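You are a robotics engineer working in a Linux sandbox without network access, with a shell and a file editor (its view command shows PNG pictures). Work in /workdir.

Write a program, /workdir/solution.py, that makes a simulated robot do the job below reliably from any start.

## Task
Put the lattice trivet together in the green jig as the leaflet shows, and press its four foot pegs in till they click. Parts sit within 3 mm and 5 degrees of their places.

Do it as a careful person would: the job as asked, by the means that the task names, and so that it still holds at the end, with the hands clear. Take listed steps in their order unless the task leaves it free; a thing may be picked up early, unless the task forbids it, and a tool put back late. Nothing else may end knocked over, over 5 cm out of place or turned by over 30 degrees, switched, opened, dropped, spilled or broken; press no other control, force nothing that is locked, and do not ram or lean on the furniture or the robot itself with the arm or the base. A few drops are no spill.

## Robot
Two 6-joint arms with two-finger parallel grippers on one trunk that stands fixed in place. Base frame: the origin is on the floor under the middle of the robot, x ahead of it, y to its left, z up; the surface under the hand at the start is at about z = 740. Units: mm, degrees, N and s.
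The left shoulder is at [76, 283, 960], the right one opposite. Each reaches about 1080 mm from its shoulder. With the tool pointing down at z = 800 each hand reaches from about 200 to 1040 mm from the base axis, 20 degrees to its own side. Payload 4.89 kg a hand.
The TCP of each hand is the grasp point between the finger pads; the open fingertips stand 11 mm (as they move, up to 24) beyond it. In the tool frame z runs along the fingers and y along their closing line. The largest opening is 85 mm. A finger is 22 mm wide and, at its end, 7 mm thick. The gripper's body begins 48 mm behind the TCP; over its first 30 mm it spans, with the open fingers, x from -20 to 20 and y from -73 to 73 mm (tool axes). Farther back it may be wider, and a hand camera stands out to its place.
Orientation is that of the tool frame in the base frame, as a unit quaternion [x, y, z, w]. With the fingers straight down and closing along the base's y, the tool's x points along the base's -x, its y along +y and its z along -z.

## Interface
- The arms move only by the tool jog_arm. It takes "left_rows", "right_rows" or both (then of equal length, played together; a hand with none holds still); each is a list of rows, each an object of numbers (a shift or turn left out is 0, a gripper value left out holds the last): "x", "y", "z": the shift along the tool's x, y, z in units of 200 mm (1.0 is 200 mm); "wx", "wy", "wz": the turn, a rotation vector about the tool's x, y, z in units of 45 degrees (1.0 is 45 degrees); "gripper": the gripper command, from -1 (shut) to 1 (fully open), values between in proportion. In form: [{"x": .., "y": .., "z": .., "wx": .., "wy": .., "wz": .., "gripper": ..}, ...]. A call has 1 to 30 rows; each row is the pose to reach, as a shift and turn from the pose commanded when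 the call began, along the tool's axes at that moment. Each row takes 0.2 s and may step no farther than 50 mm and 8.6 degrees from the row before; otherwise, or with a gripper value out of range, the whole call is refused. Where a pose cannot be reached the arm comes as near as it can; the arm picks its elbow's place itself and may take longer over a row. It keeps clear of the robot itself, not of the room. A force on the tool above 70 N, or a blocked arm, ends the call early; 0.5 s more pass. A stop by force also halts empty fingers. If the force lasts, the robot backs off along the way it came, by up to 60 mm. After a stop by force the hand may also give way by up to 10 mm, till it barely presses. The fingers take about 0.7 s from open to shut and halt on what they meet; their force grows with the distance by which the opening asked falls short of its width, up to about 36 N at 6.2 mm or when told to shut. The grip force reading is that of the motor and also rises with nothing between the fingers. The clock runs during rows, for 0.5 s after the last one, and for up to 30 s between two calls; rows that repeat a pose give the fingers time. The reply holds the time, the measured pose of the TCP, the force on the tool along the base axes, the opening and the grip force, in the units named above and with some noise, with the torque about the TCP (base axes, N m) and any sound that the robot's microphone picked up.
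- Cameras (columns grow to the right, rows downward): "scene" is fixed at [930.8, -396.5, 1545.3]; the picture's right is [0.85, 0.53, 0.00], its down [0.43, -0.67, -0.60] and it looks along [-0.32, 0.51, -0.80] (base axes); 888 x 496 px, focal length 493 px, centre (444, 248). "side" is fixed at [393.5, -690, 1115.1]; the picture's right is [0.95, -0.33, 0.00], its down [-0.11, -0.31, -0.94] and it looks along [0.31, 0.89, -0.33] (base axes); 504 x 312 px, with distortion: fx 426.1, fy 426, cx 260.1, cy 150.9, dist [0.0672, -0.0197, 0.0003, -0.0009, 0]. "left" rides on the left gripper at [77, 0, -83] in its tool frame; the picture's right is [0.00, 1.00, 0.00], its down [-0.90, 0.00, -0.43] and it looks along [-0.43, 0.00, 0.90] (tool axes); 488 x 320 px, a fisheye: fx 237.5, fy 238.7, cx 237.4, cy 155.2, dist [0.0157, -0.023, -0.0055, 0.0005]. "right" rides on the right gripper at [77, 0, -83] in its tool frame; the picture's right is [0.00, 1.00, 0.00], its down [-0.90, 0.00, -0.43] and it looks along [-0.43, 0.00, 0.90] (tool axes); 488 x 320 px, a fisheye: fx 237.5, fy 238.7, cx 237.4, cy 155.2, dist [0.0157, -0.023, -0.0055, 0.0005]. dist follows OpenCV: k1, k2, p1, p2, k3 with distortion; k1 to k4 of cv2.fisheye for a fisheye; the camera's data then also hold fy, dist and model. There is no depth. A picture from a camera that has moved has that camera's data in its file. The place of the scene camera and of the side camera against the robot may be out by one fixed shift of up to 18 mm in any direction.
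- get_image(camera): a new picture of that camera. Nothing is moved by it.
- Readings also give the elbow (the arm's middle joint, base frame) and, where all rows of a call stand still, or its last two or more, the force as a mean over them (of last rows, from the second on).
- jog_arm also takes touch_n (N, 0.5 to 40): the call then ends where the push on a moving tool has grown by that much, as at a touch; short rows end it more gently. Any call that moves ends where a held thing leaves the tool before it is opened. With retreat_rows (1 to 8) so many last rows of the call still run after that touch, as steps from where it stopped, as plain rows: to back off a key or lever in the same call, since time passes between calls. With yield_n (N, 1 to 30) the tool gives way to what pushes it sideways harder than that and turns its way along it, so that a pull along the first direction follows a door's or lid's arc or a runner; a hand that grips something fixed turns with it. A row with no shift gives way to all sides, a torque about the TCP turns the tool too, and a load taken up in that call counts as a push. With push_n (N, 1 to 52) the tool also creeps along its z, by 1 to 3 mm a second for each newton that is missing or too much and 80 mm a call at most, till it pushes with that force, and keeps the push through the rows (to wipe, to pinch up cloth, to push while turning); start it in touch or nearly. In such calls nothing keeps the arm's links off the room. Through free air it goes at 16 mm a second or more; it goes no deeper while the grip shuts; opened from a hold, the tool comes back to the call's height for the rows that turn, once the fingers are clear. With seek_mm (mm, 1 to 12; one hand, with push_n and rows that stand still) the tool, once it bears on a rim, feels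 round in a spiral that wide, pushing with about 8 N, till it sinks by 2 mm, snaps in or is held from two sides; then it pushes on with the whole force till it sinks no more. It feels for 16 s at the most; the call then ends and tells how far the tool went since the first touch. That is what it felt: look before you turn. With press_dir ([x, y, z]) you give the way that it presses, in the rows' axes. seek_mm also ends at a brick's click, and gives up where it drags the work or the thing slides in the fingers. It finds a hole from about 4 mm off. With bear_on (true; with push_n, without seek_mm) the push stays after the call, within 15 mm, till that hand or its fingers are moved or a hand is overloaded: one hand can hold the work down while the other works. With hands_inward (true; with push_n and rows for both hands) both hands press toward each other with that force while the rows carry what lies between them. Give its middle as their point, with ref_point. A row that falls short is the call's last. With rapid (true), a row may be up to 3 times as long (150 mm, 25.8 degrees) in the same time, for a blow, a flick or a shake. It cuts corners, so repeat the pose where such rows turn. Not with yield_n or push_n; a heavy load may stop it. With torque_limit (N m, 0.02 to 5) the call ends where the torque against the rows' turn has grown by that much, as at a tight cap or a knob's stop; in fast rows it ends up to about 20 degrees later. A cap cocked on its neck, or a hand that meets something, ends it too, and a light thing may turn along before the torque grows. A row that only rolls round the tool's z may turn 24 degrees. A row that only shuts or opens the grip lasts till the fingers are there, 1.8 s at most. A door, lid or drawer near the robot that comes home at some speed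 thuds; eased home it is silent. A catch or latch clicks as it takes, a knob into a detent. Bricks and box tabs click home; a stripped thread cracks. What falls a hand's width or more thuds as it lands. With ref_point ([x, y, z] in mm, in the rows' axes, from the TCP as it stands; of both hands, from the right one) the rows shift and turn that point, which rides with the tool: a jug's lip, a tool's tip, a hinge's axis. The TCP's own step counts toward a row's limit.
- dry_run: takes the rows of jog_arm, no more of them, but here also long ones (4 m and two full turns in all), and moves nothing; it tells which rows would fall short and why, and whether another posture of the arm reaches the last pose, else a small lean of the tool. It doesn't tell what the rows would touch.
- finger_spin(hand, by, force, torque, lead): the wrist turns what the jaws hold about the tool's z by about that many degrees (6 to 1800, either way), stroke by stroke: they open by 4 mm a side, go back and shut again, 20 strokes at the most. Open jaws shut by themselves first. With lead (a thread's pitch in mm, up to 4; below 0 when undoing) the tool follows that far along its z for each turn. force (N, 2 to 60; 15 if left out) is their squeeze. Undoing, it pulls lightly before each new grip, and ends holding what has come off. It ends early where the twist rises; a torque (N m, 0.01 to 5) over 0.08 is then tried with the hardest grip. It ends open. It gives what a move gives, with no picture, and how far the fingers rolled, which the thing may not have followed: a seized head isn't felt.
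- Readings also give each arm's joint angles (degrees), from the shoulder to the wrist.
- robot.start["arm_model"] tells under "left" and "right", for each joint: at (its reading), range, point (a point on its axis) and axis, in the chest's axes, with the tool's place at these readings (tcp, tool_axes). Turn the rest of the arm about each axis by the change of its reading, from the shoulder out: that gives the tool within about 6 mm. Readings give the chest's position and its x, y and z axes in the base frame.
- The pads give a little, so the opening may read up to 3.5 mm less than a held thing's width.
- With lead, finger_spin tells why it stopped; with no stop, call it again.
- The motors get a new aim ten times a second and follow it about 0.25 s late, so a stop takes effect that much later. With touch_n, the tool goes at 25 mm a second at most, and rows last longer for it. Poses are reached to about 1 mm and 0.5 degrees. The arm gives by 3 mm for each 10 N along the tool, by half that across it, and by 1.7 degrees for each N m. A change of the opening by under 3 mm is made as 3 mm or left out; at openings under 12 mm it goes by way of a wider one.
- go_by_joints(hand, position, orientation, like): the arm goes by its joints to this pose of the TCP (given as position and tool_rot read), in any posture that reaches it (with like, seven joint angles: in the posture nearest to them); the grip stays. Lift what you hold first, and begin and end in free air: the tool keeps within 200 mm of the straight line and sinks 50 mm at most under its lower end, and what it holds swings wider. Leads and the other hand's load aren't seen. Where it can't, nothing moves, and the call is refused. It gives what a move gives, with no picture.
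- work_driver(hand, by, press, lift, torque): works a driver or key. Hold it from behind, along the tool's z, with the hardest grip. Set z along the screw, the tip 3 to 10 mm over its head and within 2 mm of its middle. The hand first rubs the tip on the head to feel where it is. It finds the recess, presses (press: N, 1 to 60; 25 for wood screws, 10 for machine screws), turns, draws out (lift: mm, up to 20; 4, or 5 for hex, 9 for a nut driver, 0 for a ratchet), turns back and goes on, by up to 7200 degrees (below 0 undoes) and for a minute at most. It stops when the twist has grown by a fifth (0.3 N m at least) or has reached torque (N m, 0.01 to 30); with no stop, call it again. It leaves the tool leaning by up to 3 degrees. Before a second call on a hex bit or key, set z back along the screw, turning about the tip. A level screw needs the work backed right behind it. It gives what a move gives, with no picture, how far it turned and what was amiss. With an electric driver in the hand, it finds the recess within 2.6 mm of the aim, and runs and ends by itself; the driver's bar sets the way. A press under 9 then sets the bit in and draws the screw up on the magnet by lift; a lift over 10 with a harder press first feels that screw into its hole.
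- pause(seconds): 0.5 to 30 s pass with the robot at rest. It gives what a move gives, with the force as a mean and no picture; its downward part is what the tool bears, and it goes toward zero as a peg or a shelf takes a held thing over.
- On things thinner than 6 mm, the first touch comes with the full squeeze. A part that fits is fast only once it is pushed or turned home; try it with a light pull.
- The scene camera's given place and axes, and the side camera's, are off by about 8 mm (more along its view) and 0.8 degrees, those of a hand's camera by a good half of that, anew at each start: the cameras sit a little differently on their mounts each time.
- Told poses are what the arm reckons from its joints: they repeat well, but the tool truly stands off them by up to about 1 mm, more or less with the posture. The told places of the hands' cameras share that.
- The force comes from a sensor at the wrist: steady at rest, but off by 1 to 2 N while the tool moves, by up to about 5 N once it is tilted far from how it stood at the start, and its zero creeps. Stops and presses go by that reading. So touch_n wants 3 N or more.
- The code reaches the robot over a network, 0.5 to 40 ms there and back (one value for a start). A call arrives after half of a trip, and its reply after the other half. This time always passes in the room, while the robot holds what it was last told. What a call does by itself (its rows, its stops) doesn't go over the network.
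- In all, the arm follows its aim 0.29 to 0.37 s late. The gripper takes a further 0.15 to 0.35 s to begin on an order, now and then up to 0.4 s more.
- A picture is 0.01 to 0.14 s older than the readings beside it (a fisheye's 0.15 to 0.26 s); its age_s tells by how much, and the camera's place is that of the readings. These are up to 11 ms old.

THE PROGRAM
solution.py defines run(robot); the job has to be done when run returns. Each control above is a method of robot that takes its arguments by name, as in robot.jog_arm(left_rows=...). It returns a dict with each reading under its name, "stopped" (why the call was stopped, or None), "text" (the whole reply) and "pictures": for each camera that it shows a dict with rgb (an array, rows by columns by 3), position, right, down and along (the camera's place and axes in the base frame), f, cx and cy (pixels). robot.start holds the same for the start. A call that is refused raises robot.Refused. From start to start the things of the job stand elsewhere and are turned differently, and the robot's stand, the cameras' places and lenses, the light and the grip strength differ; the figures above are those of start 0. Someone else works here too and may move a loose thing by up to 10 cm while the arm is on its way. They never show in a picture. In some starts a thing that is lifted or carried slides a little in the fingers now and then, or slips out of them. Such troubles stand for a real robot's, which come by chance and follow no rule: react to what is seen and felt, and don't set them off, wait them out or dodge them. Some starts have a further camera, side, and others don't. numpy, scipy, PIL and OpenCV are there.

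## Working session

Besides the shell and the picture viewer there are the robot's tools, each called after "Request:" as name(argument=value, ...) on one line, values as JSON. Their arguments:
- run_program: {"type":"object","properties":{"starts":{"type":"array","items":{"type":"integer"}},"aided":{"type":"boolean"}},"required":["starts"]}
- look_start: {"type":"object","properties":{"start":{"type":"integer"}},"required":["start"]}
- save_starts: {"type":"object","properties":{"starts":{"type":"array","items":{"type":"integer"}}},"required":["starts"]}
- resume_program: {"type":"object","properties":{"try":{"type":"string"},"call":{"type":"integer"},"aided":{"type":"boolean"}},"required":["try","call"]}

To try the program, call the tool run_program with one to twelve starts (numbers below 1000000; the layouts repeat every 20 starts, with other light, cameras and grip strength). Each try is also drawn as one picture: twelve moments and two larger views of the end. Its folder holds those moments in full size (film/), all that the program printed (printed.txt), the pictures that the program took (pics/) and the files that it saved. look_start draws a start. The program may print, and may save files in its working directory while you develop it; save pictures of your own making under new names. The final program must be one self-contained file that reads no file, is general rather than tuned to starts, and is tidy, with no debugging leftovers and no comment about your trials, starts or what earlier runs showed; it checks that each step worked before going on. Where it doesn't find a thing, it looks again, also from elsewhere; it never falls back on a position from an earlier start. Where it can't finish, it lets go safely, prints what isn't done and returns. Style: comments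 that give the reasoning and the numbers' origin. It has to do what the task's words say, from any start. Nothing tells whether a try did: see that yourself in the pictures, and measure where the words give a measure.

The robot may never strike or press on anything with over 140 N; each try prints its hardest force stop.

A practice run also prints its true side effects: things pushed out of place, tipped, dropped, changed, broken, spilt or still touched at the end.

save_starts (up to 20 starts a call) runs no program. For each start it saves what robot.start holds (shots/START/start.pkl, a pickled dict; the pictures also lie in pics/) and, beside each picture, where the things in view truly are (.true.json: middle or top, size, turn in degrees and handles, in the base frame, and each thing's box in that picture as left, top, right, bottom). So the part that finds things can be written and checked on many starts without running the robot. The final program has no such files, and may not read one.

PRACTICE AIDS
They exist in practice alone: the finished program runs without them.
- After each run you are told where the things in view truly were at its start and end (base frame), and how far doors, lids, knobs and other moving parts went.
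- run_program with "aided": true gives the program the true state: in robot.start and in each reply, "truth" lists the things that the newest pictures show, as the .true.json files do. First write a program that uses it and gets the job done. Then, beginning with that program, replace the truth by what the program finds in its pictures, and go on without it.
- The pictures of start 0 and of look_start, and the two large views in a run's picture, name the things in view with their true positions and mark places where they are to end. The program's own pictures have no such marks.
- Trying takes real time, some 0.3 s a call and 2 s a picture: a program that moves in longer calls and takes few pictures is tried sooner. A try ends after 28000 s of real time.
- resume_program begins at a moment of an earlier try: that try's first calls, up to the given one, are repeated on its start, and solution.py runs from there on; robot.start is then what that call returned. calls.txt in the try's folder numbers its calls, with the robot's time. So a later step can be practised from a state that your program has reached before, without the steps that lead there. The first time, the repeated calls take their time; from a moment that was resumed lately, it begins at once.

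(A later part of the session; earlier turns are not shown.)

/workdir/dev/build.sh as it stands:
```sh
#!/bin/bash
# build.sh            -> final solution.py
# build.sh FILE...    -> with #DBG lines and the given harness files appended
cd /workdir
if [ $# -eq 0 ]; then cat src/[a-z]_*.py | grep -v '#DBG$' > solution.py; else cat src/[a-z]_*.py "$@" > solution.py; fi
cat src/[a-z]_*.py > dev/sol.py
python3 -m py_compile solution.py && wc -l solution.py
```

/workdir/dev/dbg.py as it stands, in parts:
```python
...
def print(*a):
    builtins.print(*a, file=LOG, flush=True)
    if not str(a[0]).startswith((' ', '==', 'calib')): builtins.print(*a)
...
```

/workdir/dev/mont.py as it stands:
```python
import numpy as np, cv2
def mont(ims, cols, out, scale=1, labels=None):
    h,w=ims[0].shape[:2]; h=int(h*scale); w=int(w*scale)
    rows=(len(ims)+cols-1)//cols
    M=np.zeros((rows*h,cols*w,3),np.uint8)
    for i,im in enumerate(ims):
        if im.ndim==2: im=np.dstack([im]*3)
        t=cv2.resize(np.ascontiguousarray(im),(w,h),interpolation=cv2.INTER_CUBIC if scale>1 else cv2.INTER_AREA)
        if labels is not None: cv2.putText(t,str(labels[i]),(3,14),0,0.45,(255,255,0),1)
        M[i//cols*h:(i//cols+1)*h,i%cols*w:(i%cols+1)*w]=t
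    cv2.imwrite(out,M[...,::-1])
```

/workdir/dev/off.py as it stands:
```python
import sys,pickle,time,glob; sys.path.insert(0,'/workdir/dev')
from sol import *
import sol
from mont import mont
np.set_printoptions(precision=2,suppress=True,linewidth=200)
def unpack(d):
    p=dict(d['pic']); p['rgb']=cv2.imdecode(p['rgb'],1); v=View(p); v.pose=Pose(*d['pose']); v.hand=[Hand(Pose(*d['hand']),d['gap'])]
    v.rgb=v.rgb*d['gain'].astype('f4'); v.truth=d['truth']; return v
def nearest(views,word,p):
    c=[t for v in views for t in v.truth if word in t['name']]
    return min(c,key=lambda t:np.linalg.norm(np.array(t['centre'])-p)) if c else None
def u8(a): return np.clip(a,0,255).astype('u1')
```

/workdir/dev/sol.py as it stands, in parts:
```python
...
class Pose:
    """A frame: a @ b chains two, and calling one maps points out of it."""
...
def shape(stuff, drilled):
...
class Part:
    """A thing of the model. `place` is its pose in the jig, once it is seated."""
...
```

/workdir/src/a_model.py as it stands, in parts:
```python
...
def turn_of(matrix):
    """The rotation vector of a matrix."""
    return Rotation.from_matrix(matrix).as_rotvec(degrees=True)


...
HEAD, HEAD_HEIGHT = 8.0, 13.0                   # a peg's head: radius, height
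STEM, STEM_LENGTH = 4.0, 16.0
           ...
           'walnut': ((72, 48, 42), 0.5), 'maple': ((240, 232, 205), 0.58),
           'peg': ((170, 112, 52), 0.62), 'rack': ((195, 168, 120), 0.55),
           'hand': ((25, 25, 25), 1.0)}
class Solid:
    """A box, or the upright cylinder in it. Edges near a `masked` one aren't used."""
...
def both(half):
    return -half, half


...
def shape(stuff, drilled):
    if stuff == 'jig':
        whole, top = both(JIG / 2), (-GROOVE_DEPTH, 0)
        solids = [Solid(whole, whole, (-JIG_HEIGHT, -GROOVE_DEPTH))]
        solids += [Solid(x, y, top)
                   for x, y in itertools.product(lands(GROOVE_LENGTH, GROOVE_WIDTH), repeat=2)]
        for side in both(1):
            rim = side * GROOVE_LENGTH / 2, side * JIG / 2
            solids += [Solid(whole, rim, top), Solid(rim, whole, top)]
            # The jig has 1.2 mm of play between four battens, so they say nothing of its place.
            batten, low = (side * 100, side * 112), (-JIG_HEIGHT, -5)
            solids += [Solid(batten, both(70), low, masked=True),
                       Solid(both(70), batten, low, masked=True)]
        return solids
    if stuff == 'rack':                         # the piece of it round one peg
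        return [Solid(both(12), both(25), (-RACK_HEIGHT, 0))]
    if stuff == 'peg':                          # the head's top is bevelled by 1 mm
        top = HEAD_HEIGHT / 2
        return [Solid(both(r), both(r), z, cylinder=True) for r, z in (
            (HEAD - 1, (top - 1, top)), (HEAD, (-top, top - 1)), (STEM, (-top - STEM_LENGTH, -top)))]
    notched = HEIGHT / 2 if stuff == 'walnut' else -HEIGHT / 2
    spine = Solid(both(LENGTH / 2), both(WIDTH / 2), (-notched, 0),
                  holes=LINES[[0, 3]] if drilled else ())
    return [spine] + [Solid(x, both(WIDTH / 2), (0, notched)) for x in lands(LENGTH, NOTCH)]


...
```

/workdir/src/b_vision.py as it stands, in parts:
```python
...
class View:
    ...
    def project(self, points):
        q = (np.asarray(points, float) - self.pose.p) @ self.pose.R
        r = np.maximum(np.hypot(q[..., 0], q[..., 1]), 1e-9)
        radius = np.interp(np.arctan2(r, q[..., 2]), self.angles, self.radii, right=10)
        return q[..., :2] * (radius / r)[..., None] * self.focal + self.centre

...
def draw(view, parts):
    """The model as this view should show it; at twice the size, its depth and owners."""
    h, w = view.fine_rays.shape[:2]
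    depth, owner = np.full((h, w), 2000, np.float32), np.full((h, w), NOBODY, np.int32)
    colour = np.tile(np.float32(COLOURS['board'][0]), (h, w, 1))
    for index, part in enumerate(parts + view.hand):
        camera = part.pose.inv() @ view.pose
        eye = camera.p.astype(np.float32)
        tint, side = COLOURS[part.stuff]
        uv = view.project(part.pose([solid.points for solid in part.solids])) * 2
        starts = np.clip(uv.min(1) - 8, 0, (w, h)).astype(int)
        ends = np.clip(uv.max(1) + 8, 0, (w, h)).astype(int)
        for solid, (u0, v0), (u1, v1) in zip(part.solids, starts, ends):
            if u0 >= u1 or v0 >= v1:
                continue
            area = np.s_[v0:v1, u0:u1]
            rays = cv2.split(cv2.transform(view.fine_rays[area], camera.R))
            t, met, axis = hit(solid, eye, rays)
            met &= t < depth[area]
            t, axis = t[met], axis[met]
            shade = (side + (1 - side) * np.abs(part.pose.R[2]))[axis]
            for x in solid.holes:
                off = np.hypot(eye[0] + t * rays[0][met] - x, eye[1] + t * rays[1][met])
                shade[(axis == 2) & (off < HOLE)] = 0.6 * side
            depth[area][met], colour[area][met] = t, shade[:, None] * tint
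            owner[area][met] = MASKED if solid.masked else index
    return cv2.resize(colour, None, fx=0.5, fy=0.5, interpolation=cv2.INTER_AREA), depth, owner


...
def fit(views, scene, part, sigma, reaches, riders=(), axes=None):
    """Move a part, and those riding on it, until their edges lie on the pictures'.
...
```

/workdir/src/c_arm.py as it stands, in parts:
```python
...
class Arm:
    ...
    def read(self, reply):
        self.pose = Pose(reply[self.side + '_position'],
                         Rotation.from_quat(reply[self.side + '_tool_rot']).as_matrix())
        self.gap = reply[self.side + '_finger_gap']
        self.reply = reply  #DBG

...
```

```bash
cd /workdir; cat >> dev/off.py <<'EOF'
def load(run):
    return pickle.load(open(glob.glob('/workdir/runs/%s*/views.pkl'%run)[0],'rb'))
def scene_of(r):
    S=[]
    for stuff,dr,p,R,pl in r['scene']:
        q=Part(stuff,Pose(p,R),dr); q.place=pl and Pose(*pl); S.append(q)
    return S
def overlay(v,S,g=1.):
    d,dep,own=draw(v,S); e=cv2.Canny(u8(d),30,60)>0
    im=u8(255*(v.rgb.clip(0)/255)**g); im[e]=im[e]*.5+np.array([0,127,127]); return im
EOF
cd dev; python3 - <<'EOF'
from off import *
R=load('010_start22')
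mont([u8(255*(unpack(R[i]['view']).rgb/255)**.7) for i in (24,25,26,51,52,53)],3,'/tmp/a.png',1)
EOF
```

```text
(no output)
```

View /tmp/a.png

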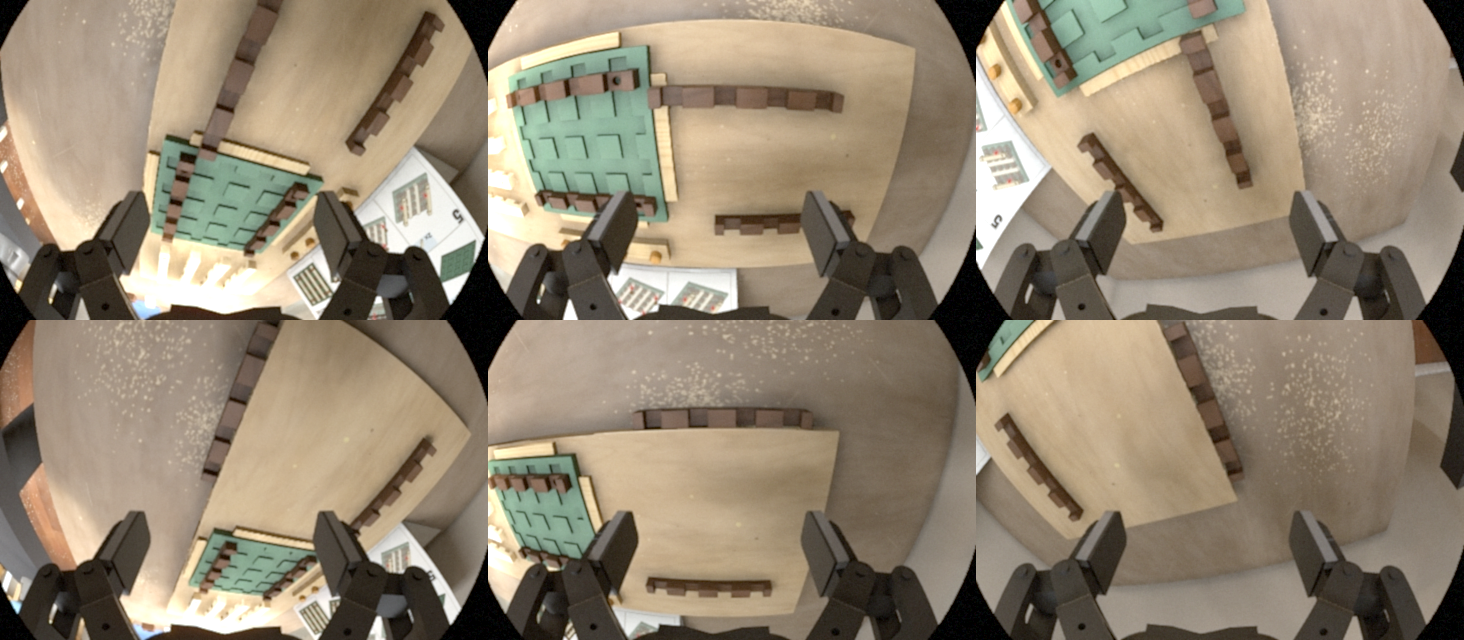

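```bash
cd /workdir; cat > dev/log.sh <<'EOF'
#!/bin/bash
# log.sh RUN_START from-pattern
sed -n "/$2/,\$p" /workdir/runs/$1*/log.txt | cut -c1-${W:-190} | awk '/\[view/{v=$2; next} {print v, $0}' | sed 's/array//g; s/  */ /g; s/\[ /[/g'
EOF
chmod +x dev/log.sh; dev/log.sh 010_start21 '== foot peg'; sed -n 128,165p runs/010_start21/calls.txt | awk '{printf "%s %s; ", $2, substr($4,1,3)}'
```

```text
 == foot peg [69. -69.] time 505.7
51] pick right [-0.1 0. -0. ] [0. 0. 19.] 34 moved [-0. 0.1 -0. -0. -0. -0.1] 0.66 @[155. -75. 2.] tilt 0 err [0.7 -0.8 0.3] tt 0
51] grip 16.0 [0.4 -0. 19. ] force 28.3
51] route [([154., -75., 33.]), ([133., -73., 33.]), ([112., -72., 43.]), ([90., -71., 48.]), ([69., -69., 48.])]
52] jig [0.3 0.3 0.2 -0.2 0.1 -0.2] 0.80
52] free [-0.2 -0.1 0.2 0. -1.5 -0. ] 0.50 gap 16.0
52] load [0.1 -0.2 0. -0. -0. -0. ] 0.48 @[69. -69. 40.] tilt 1 err [0.5 -0.7 0.1] tt 1
52] mates [-0.1 -0.2]
53] jig [0. 0.1 0.2 -0.2 0.2 0. ] 0.80
53] free [0.2 0.1 0.5 0.1 0.7 -0. ] 0.48 gap 16.0
53] load [0.3 0. 0. 0. -0. -0. ] 0.48 @[69. -69. 34.] tilt 1 err [0.2 -0.6 0.4] tt 1
53] mates [-0.1 -0.2]
53] touch 0 4.5 4.3 of 7.5 [-0.2 0. ] 
53] press -2.1 snap
53] == foot peg [-69. -69.] time 535.5
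54] pick right [-0.5 0. 0. ] [0. 0. 19.] 34 moved [-0.5 0.2 -0. 0. -0. -0.5] 0.80 @[154. -25. 2.] tilt 0 err [0.4 -0.6 0.3] tt 0
54] grip 16.0 [0.1 -0. 18.5] force 27.2
54] route [([154., -25., 34.]), ([98., -96., 33.]), ([43., -127., 21.]), ([-13., -118., 28.]), ([-69., -69., 48.])]
55] jig [0.3 -0.6 0.1 -0.1 -0. 0.2] 0.89
55] free [-1. -0.1 1.4 0. 0.1 -0. ] 0.55 gap 16.0
55] load [-0.6 -0.2 0. 0. -0. -0. ] 0.43 @[-69. -68. 40.] tilt 1 err [0.8 -0.9 0.9] tt 1
55] mates [0.1 -0.1]
56] jig [-0.2 0.1 0.1 -0. -0. 0.1] 0.92
56] free [-0.1 -0.1 1.3 0. 1.5 -0. ] 0.54 gap 16.0
56] load [0.3 -0.2 0. -0. 0. 0. ] 0.36 @[-69. -69. 34.] tilt 0 err [0.5 -1.1 0.8] tt 1
56] mates [-0. -0.1]
56] touch 0 9.2 5.1 of 7.5 [0.1 0.3] 
56] press -1.9 snap
56] == foot peg [69. 69.] time 567.7
57] pick left [0. 0. -0.] [0. 0. 19.] 34 moved [0.2 0. -0. -0. -0. 0. ] 0.76 @[153. 76. 2.] tilt 0 err [0.4 -0.1 0.8] tt 0
57] grip 16.0 [0.1 -0. 19.2] force 27.2
57] route [([153., 76., 34.]), ([132., 74., 34.]), ([111., 72., 42.]), ([90., 71., 48.]), ([69., 69., 48.])]
58] jig [-1. 1. 0.1 0.1 -0.1 0. ] 0.74
58] free [-0.1 -0.2 1.3 0. 0.3 -0. ] 0.68 gap 16.0
58] load [0.8 -0.3 0. 0. 0. -0. ] 0.56 @[69. 68. 39.] tilt 0 err [-0.8 -0.2 0.6] tt 0
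58] mates [-0.2 -0. ]
59] jig [0.1 -0. 0.1 0.2 -0.1 -0. ] 0.74
59] free [-0.8 0. 1.2 0. 0.6 -0. ] 0.66 gap 16.0
59] load [0. -0. 0. -0. 0. -0.] 0.71 @[69. 69. 34.] tilt 0 err [0.1 -0.5 0.5] tt 0
59] mates [-0.2 0.1]
59] touch 0 4.6 4.3 of 7.5 [0.1 0.1] 
59] press -2.3 snap
59] == foot peg [-69. 69.] time 602.0
60] pick left [0.3 0. -0. ] [0. 0. 19.] 34 moved [0.4 0.2 0. -0. -0. 0.3] 0.82 @[154. 25. 2.] tilt 0 err [0.5 0.1 0.8] tt 0
60] grip 16.0 [0. -0. 18.9] force 27.6
60] route [([154., 25., 33.]), ([98., 96., 33.]), ([43., 127., 21.]), ([-13., 118., 28.]), ([-69., 69., 48.])]
61] jig [0.1 -0.4 -0.2 0. -0. 0. ] 0.82
61] free [-0.5 0. 1.5 0. 0.4 -0. ] 0.73 gap 16.0
61] load [-3.4 -0.1 5.3 0. -1.1 -0. ] 0.00 @[-66. 69. 35.] tilt 1 err [3.6 0.2 -4.2] tt 1
61] the foot peg does not sit in the fingers as it should; trying again
61] route [([-69., 69., 48.]), ([-113., 55., 36.]), ([-131., -3., 16.]), ([-124., -99., 16.]), ([-102., -230., 13.])]
61] put down [90. -55. 0.] [-102. -230. 3.]
64] spots [('0.70', ([-102., -228., -9.])), ('0.27', ([-116., -106., 45.])), ('0.27', ([-66., -66., 18.])), ('0.25', ([-112., -88., 18.]))]
67] spots [('0.63', ([-102., -228., -9.]))]
67] identify peg 0.63 @[-103. -235. -4.] tilt 97 err [-0.2 -1. -0.1] tt 90 roll 97 False
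68] pick right [88. -37.3 0. ] [-0.4 22. 5.8] 34 moved [-0. 0.2 1.2 -0. 1.1 -0.1] 0.64 @[-103. -234. -4.] tilt 97 err [0. 0.3 -0.1] tt 90
68] grip 15.5 [-6.2 -0. 22. ] force 27.8
69] free [0.2 -0. 1.1 0. -1.1 -0. ] 0.93 gap 15.5
69] load [1.2 -0. 0. 0. -0. -0. ] 0.82 @[-103. -235. 21.] tilt 97 err [0.2 -0.6 1.6] tt 90
69] the foot peg has to be turned over first; trying again
69] route [([-102., -227., 6.]), ([-84., -218., 6.]), ([-56., -206., 5.]), ([-24., -201., 5.]), ([2., -198., 5.])]
69] put down [-90. -30. 0.] [2. -198. -5.]
72] spots [('0.66', ([2., -198., -0.])), ('0.31', ([-70., -54., -0.])), ('0.27', ([-64., -112., 9.])), ('0.27', ([-66., -78., 36.]))]
75] spots [('0.65', ([2., -198., -0.]))]
75] identify peg 0.69 @[2. -191. -4.] tilt 94 err [-0.3 -0.3 1.3] tt 90 roll 94 False
76] pick right [-89. -44.1 -0. ] [0.3 20.7 9.5] 34 moved [0.1 0. 0.5 -0. -1.8 0.1] 0.67 @[2. -192. -4.] tilt 94 err [0. -0.8 1.3] tt 90
76] grip 15.5 [-6. -0. 22.4] force 27.9
77] free [-0.6 -0.2 0.9 0. -1.3 -0. ] 0.88 gap 15.5
77] load [-0.1 -0.2 0. 0. -0. -0. ] 0.87 @[2. -192. 20.] tilt 94 err [-0.4 -0.9 0.8] tt 90
77] route [([2., -200., 6.]), ([-78., -138., 12.]), ([-113., -75., 27.]), ([-109., -6., 33.]), ([-69., 69., 48.])]
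78] jig [1. -1.1 0.1 0.1 -0.3 0. ] 0.86
78] free [3.7 0.3 0.3 -0. 0.2 0. ] 0.83 gap 15.5
78] load [4. 0.3 0. -0. 0. 0. ] 0.87 @[-70. 72. 37.] tilt 0 err [-0.6 2.3 -2.1] tt 4
78] mates [0.1 0.1]
79] jig [0.1 0.3 0.2 0.1 -0.2 0.1] 0.85
79] free [-0.5 0. 0.4 -0. -0.7 0. ] 0.90 gap 15.5
79] load [-0.2 -0. 0. -0. -0. 0. ] 0.93 @[-69. 68. 33.] tilt 0 err [-1. 2.5 -2.2] tt 4
79] mates [0.2 0.1]
79] touch 0 13.3 13.0 of 7.5 [-0.3 0.5] 
79] wiggle 12.2 [0.2 0.6] 
79] wiggle 10.8 [0.3 0.6] 
80] jig [-0.2 -0.1 0. 0.1 -0.1 -0.1] 0.85
80] free [-2.7 0.1 -0.5 -0. 0.2 0. ] 0.76 gap 15.5
80] load [-3. 0. -0. -0. 0. 0.] 0.79 @[-67. 67. 36.] tilt 0 err [0.4 0.2 -1.9] tt 2
80] mates [0.2 0. ]
80] touch 1 12.1 7.0 of 8.8 [-0.4 0.4] 
80] press -1.7 
261.7 jog; 263.7 jog; 264.9 jog; 266.1 jog; 267.1 jog; 274.4 jog; 274.4 get; 275.8 jog; 277.6 jog; 279.0 jog; 285.4 jog; 285.4 get; 287.4 jog; 287.4 get; 289.1 jog; 290.9 jog; 292.1 jog; 298.8 jog; 299.8 jog; 300.9 jog; 302.3 jog; 304.4 jog; 306.1 jog; 307.4 jog; 308.6 jog; 311.3 jog; 313.1 jog; 314.3 jog; 315.5 jog; 319.5 jog; 324.3 jog; 324.4 get; 325.7 jog; 327.6 jog; 328.8 jog; 335.6 jog; 338.8 jog; 338.9 get; 
```

```bash
cd /workdir/dev; python3 - <<'EOF'
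from off import *
R=load('010_start21'); ims=[]
for i in (53,56,59,61,77,78,79,80):
    r=R[i]; v=unpack(r['view']); S=scene_of(r); n=len(S)-12; p=S[n+r['load']]
    p.pose=v.hand[0].pose@Pose(*r['held'])
    u,w=v.project(p.pose.p).astype(int)
    cut=lambda im:cv2.resize(im[max(w-45,0):w+45,u-45:u+45],None,fx=4,fy=4,interpolation=cv2.INTER_CUBIC)
    ims+=[cut(u8(v.rgb)),cut(u8(draw(v,S)[0]))]
mont(ims,4,'/tmp/a.png',.85)
EOF
```

```text
(no output)
```

View /tmp/a.png

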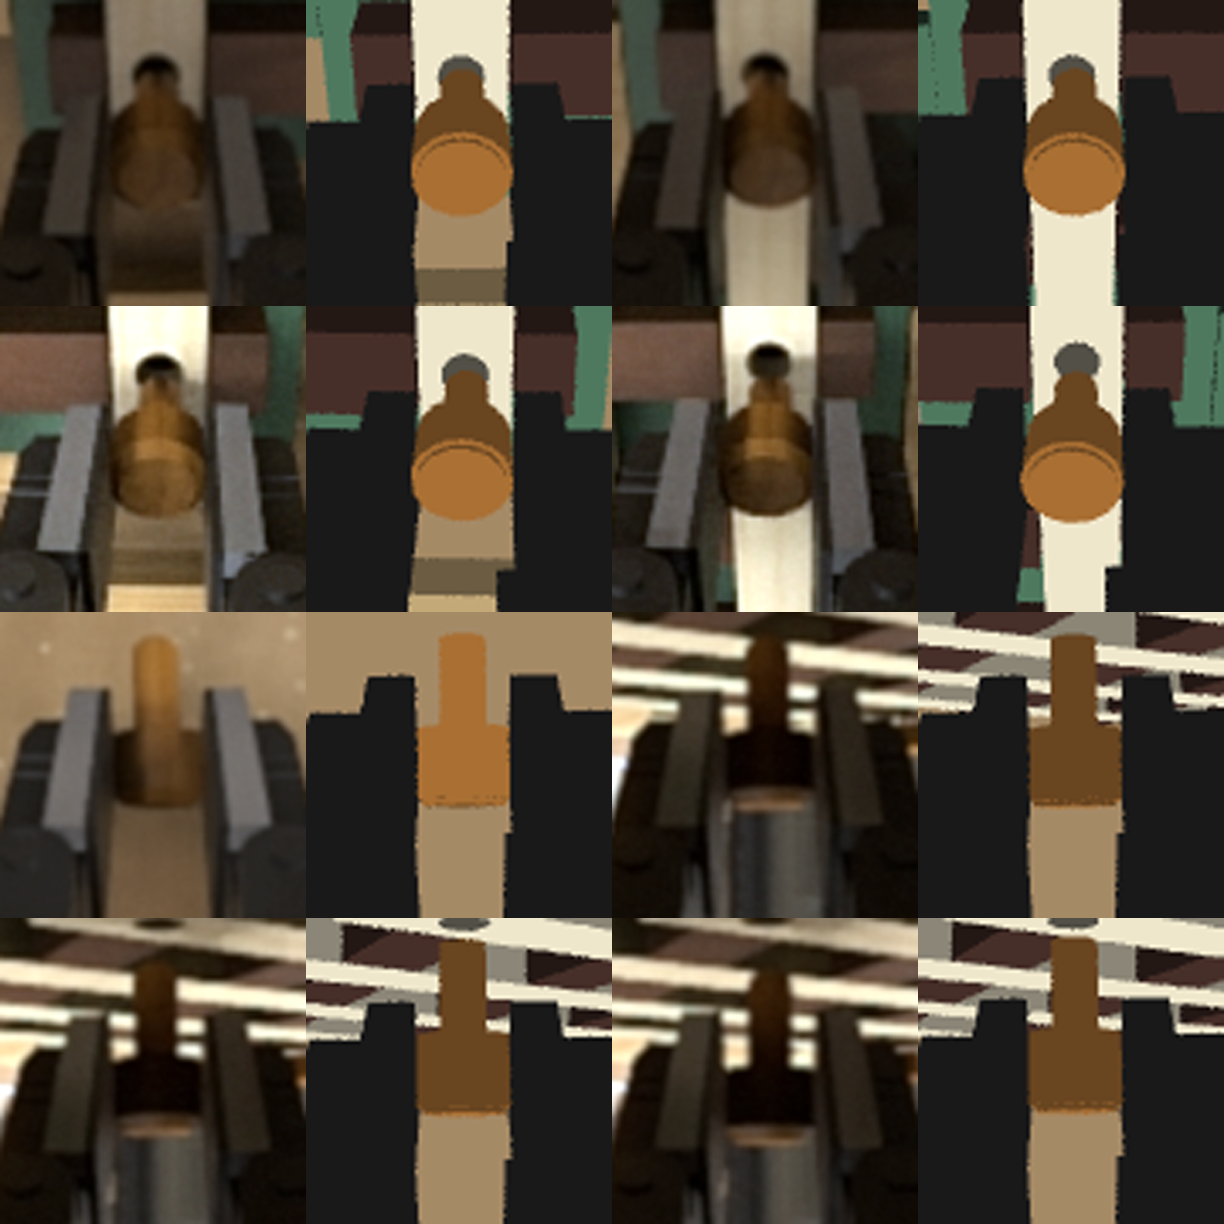

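```bash
cd /workdir; python3 - <<'EOF'
s=open('src/a_model.py').read()
s=s.replace("'peg': ((170, 112, 52), 0.62)","'peg': ((130, 84, 38), 1.0)")
s=s.replace('''    if stuff == 'peg':                          # the head's top is bevelled by 1 mm
        top = HEAD_HEIGHT / 2
        return [Solid(both(r), both(r), z, cylinder=True) for r, z in (
            (HEAD - 1, (top - 1, top)), (HEAD, (-top, top - 1)), (STEM, (-top - STEM_LENGTH, -top)))]''','''    if stuff == 'peg':                          # both its ends are bevelled by 1 mm
        top, tip = HEAD_HEIGHT / 2, -HEAD_HEIGHT / 2 - STEM_LENGTH
        return [Solid(both(r), both(r), z, cylinder=True) for r, z in (
            (HEAD - 1, (top - 1, top)), (HEAD, (-top, top - 1)),
            (STEM, (tip + 1, -top)), (STEM - 1, (tip, tip + 1)))]''')
open('src/a_model.py','w').write(s)
s=open('src/b_vision.py').read()
s=s.replace("= 0.6 * side","= 0.2")
open('src/b_vision.py','w').write(s)
EOF
dev/build.sh dev/dbg.py; cd dev; cat > t11.py <<'EOF'
from off import *
R=load('010_start21')
for i in (52,53,55,56,58,59,61,69,77,78):
    r=R[i]; v=unpack(r['view']); S=scene_of(r); n=len(S)-12; p=S[n+r['load']]; T=v.hand[0].pose
    first={53:52,56:55,59:58}.get(i,i)
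    seated=[q for q in S if q.place]; fit([v],S,S[0],(3,3,1,.3,.3,1),(4,2),riders=seated)
    g=T@Pose(*R[first]['held']); out=''
    A=T.R if i<62 else np.c_[-g.R[:,2],T.R[:,1],np.cross(-g.R[:,2],T.R[:,1])]
    for dx in (-6,-4,-2,0,2,4,6):
        p.pose=Pose(g.p+A[:,0]*dx,g.R); s=fit([v],S,p,(1,1,0,.3,0,.3),(3,2),axes=A); out+=' %.1f:%.2f'%((p.pose.p-g.p)@A[:,0],s)
    p.pose=g; s=fit([v],S,p,(2,1,2,.3,5,.3),(4,2),axes=A)
    print(i,out,'| free',(p.pose.p-g.p)@A,turn_of(p.pose.R@g.R.T)@A[:,1],'%.2f'%s)
EOF
python3 t11.py
```

```text
1465 solution.py
52  -6.0:0.00 -3.7:0.08 -1.0:0.43 -0.4:0.51 2.3:0.17 4.0:0.21 5.8:0.59 | free [-0.31 -0.18 -0.09] -0.9393206602423417 0.52
53  -6.0:0.00 -4.0:0.00 -0.6:0.45 -0.0:0.53 1.3:0.49 3.6:0.59 5.0:0.21 | free [-0.04 -0.07  0.37] -0.13478090199093237 0.60
55  -6.0:0.00 -3.7:0.10 -1.3:0.47 0.6:0.69 1.0:0.46 3.7:0.24 5.4:0.49 | free [-0.09 -0.1   0.96] -3.1512913771560718 0.69
56  -6.0:0.00 -3.9:0.00 -1.1:0.47 0.7:0.83 1.0:0.76 3.2:0.56 5.7:0.14 | free [ 0.19 -0.24  0.74] -2.5094741677979844 0.76
58  -6.0:0.00 -3.7:0.08 -1.3:0.26 1.0:0.70 1.4:0.56 4.5:0.27 6.2:0.34 | free [ 0.4  -0.32  1.03] -2.4910500127919217 0.82
59  -6.0:0.00 -4.0:0.00 -1.0:0.41 1.0:0.89 1.3:0.74 4.2:0.40 5.2:0.47 | free [ 0.52 -0.15  0.75] 0.5880731023992021 0.82
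61  -6.0:0.00 -3.8:0.09 -1.1:0.52 0.8:0.71 1.2:0.70 3.6:0.26 5.6:0.35 | free [0.34 0.   0.89] -1.9704709742089286 0.77
69  -5.8:0.45 -3.8:0.56 -1.9:0.55 0.9:0.80 1.1:0.71 4.0:0.30 6.0:0.22 | free [ 0.55 -0.04  0.85] -3.1361744447456648 0.85
77  -5.9:0.41 -3.8:0.51 -0.5:0.96 -0.3:0.96 2.0:0.45 4.4:0.39 5.7:0.30 | free [-0.3  -0.2   0.03] 0.06494178469835918 0.97
78  -6.0:0.00 -4.0:0.00 -1.5:0.31 1.0:0.69 1.3:0.66 3.7:0.62 5.8:0.34 | free [ 1.43  0.02 -0.06] -1.1248959501757696 0.72
```

```bash
cd /workdir; ls runs/010_start21/film; tail -12 runs/010_start21/calls.txt; python3 - <<'EOF'
import cv2,glob
f=sorted(glob.glob('/workdir/runs/010_start21/film/*'))
im=cv2.imread('/workdir/runs/010_start21/film.png'); print(im.shape)
h,w=im.shape[:2]
cv2.imwrite('/tmp/a.png',im[int(h*.55):])
EOF
```

```text
00_0s.png
01_27s.png
02_69s.png
03_102s.png
04_142s.png
05_181s.png
06_258s.png
07_324s.png
08_403s.png
09_503s.png
10_697s.png
11_793s.png
393 772.9 s get_image
394 774.5 s jog_arm
395 776.5 s jog_arm
396 777.8 s jog_arm
397 778.8 s jog_arm
398 780.5 s jog_arm
399 782.1 s jog_arm
400 783.5 s jog_arm
401 786.1 s jog_arm
402 787.4 s jog_arm
403 788.8 s jog_arm
404 793.0 s jog_arm
(1000, 1280, 3)
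```

View /tmp/a.png

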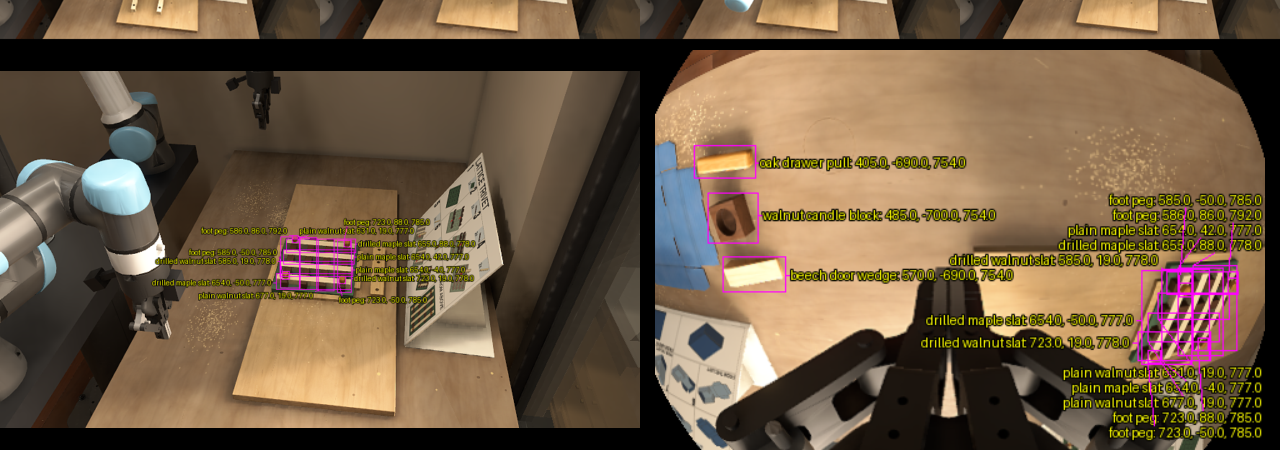

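```bash
cd /workdir; ls runs/010_start21/pics | tail -5; python3 - <<'EOF'
import cv2,glob
im=cv2.imread('/workdir/runs/010_start21/film/11_793s.png'); print(im.shape)
h,w=im.shape[:2]; s=w/640
c=im[int(150*s):int(240*s),int(260*s):int(380*s)]
cv2.imwrite('/tmp/a.png',cv2.resize(c,None,fx=6/s,fy=6/s,interpolation=cv2.INTER_CUBIC))
EOF
```

```text
430_right.png
432_right.json
432_right.png
440_right.json
440_right.png
(400, 640, 3)
```

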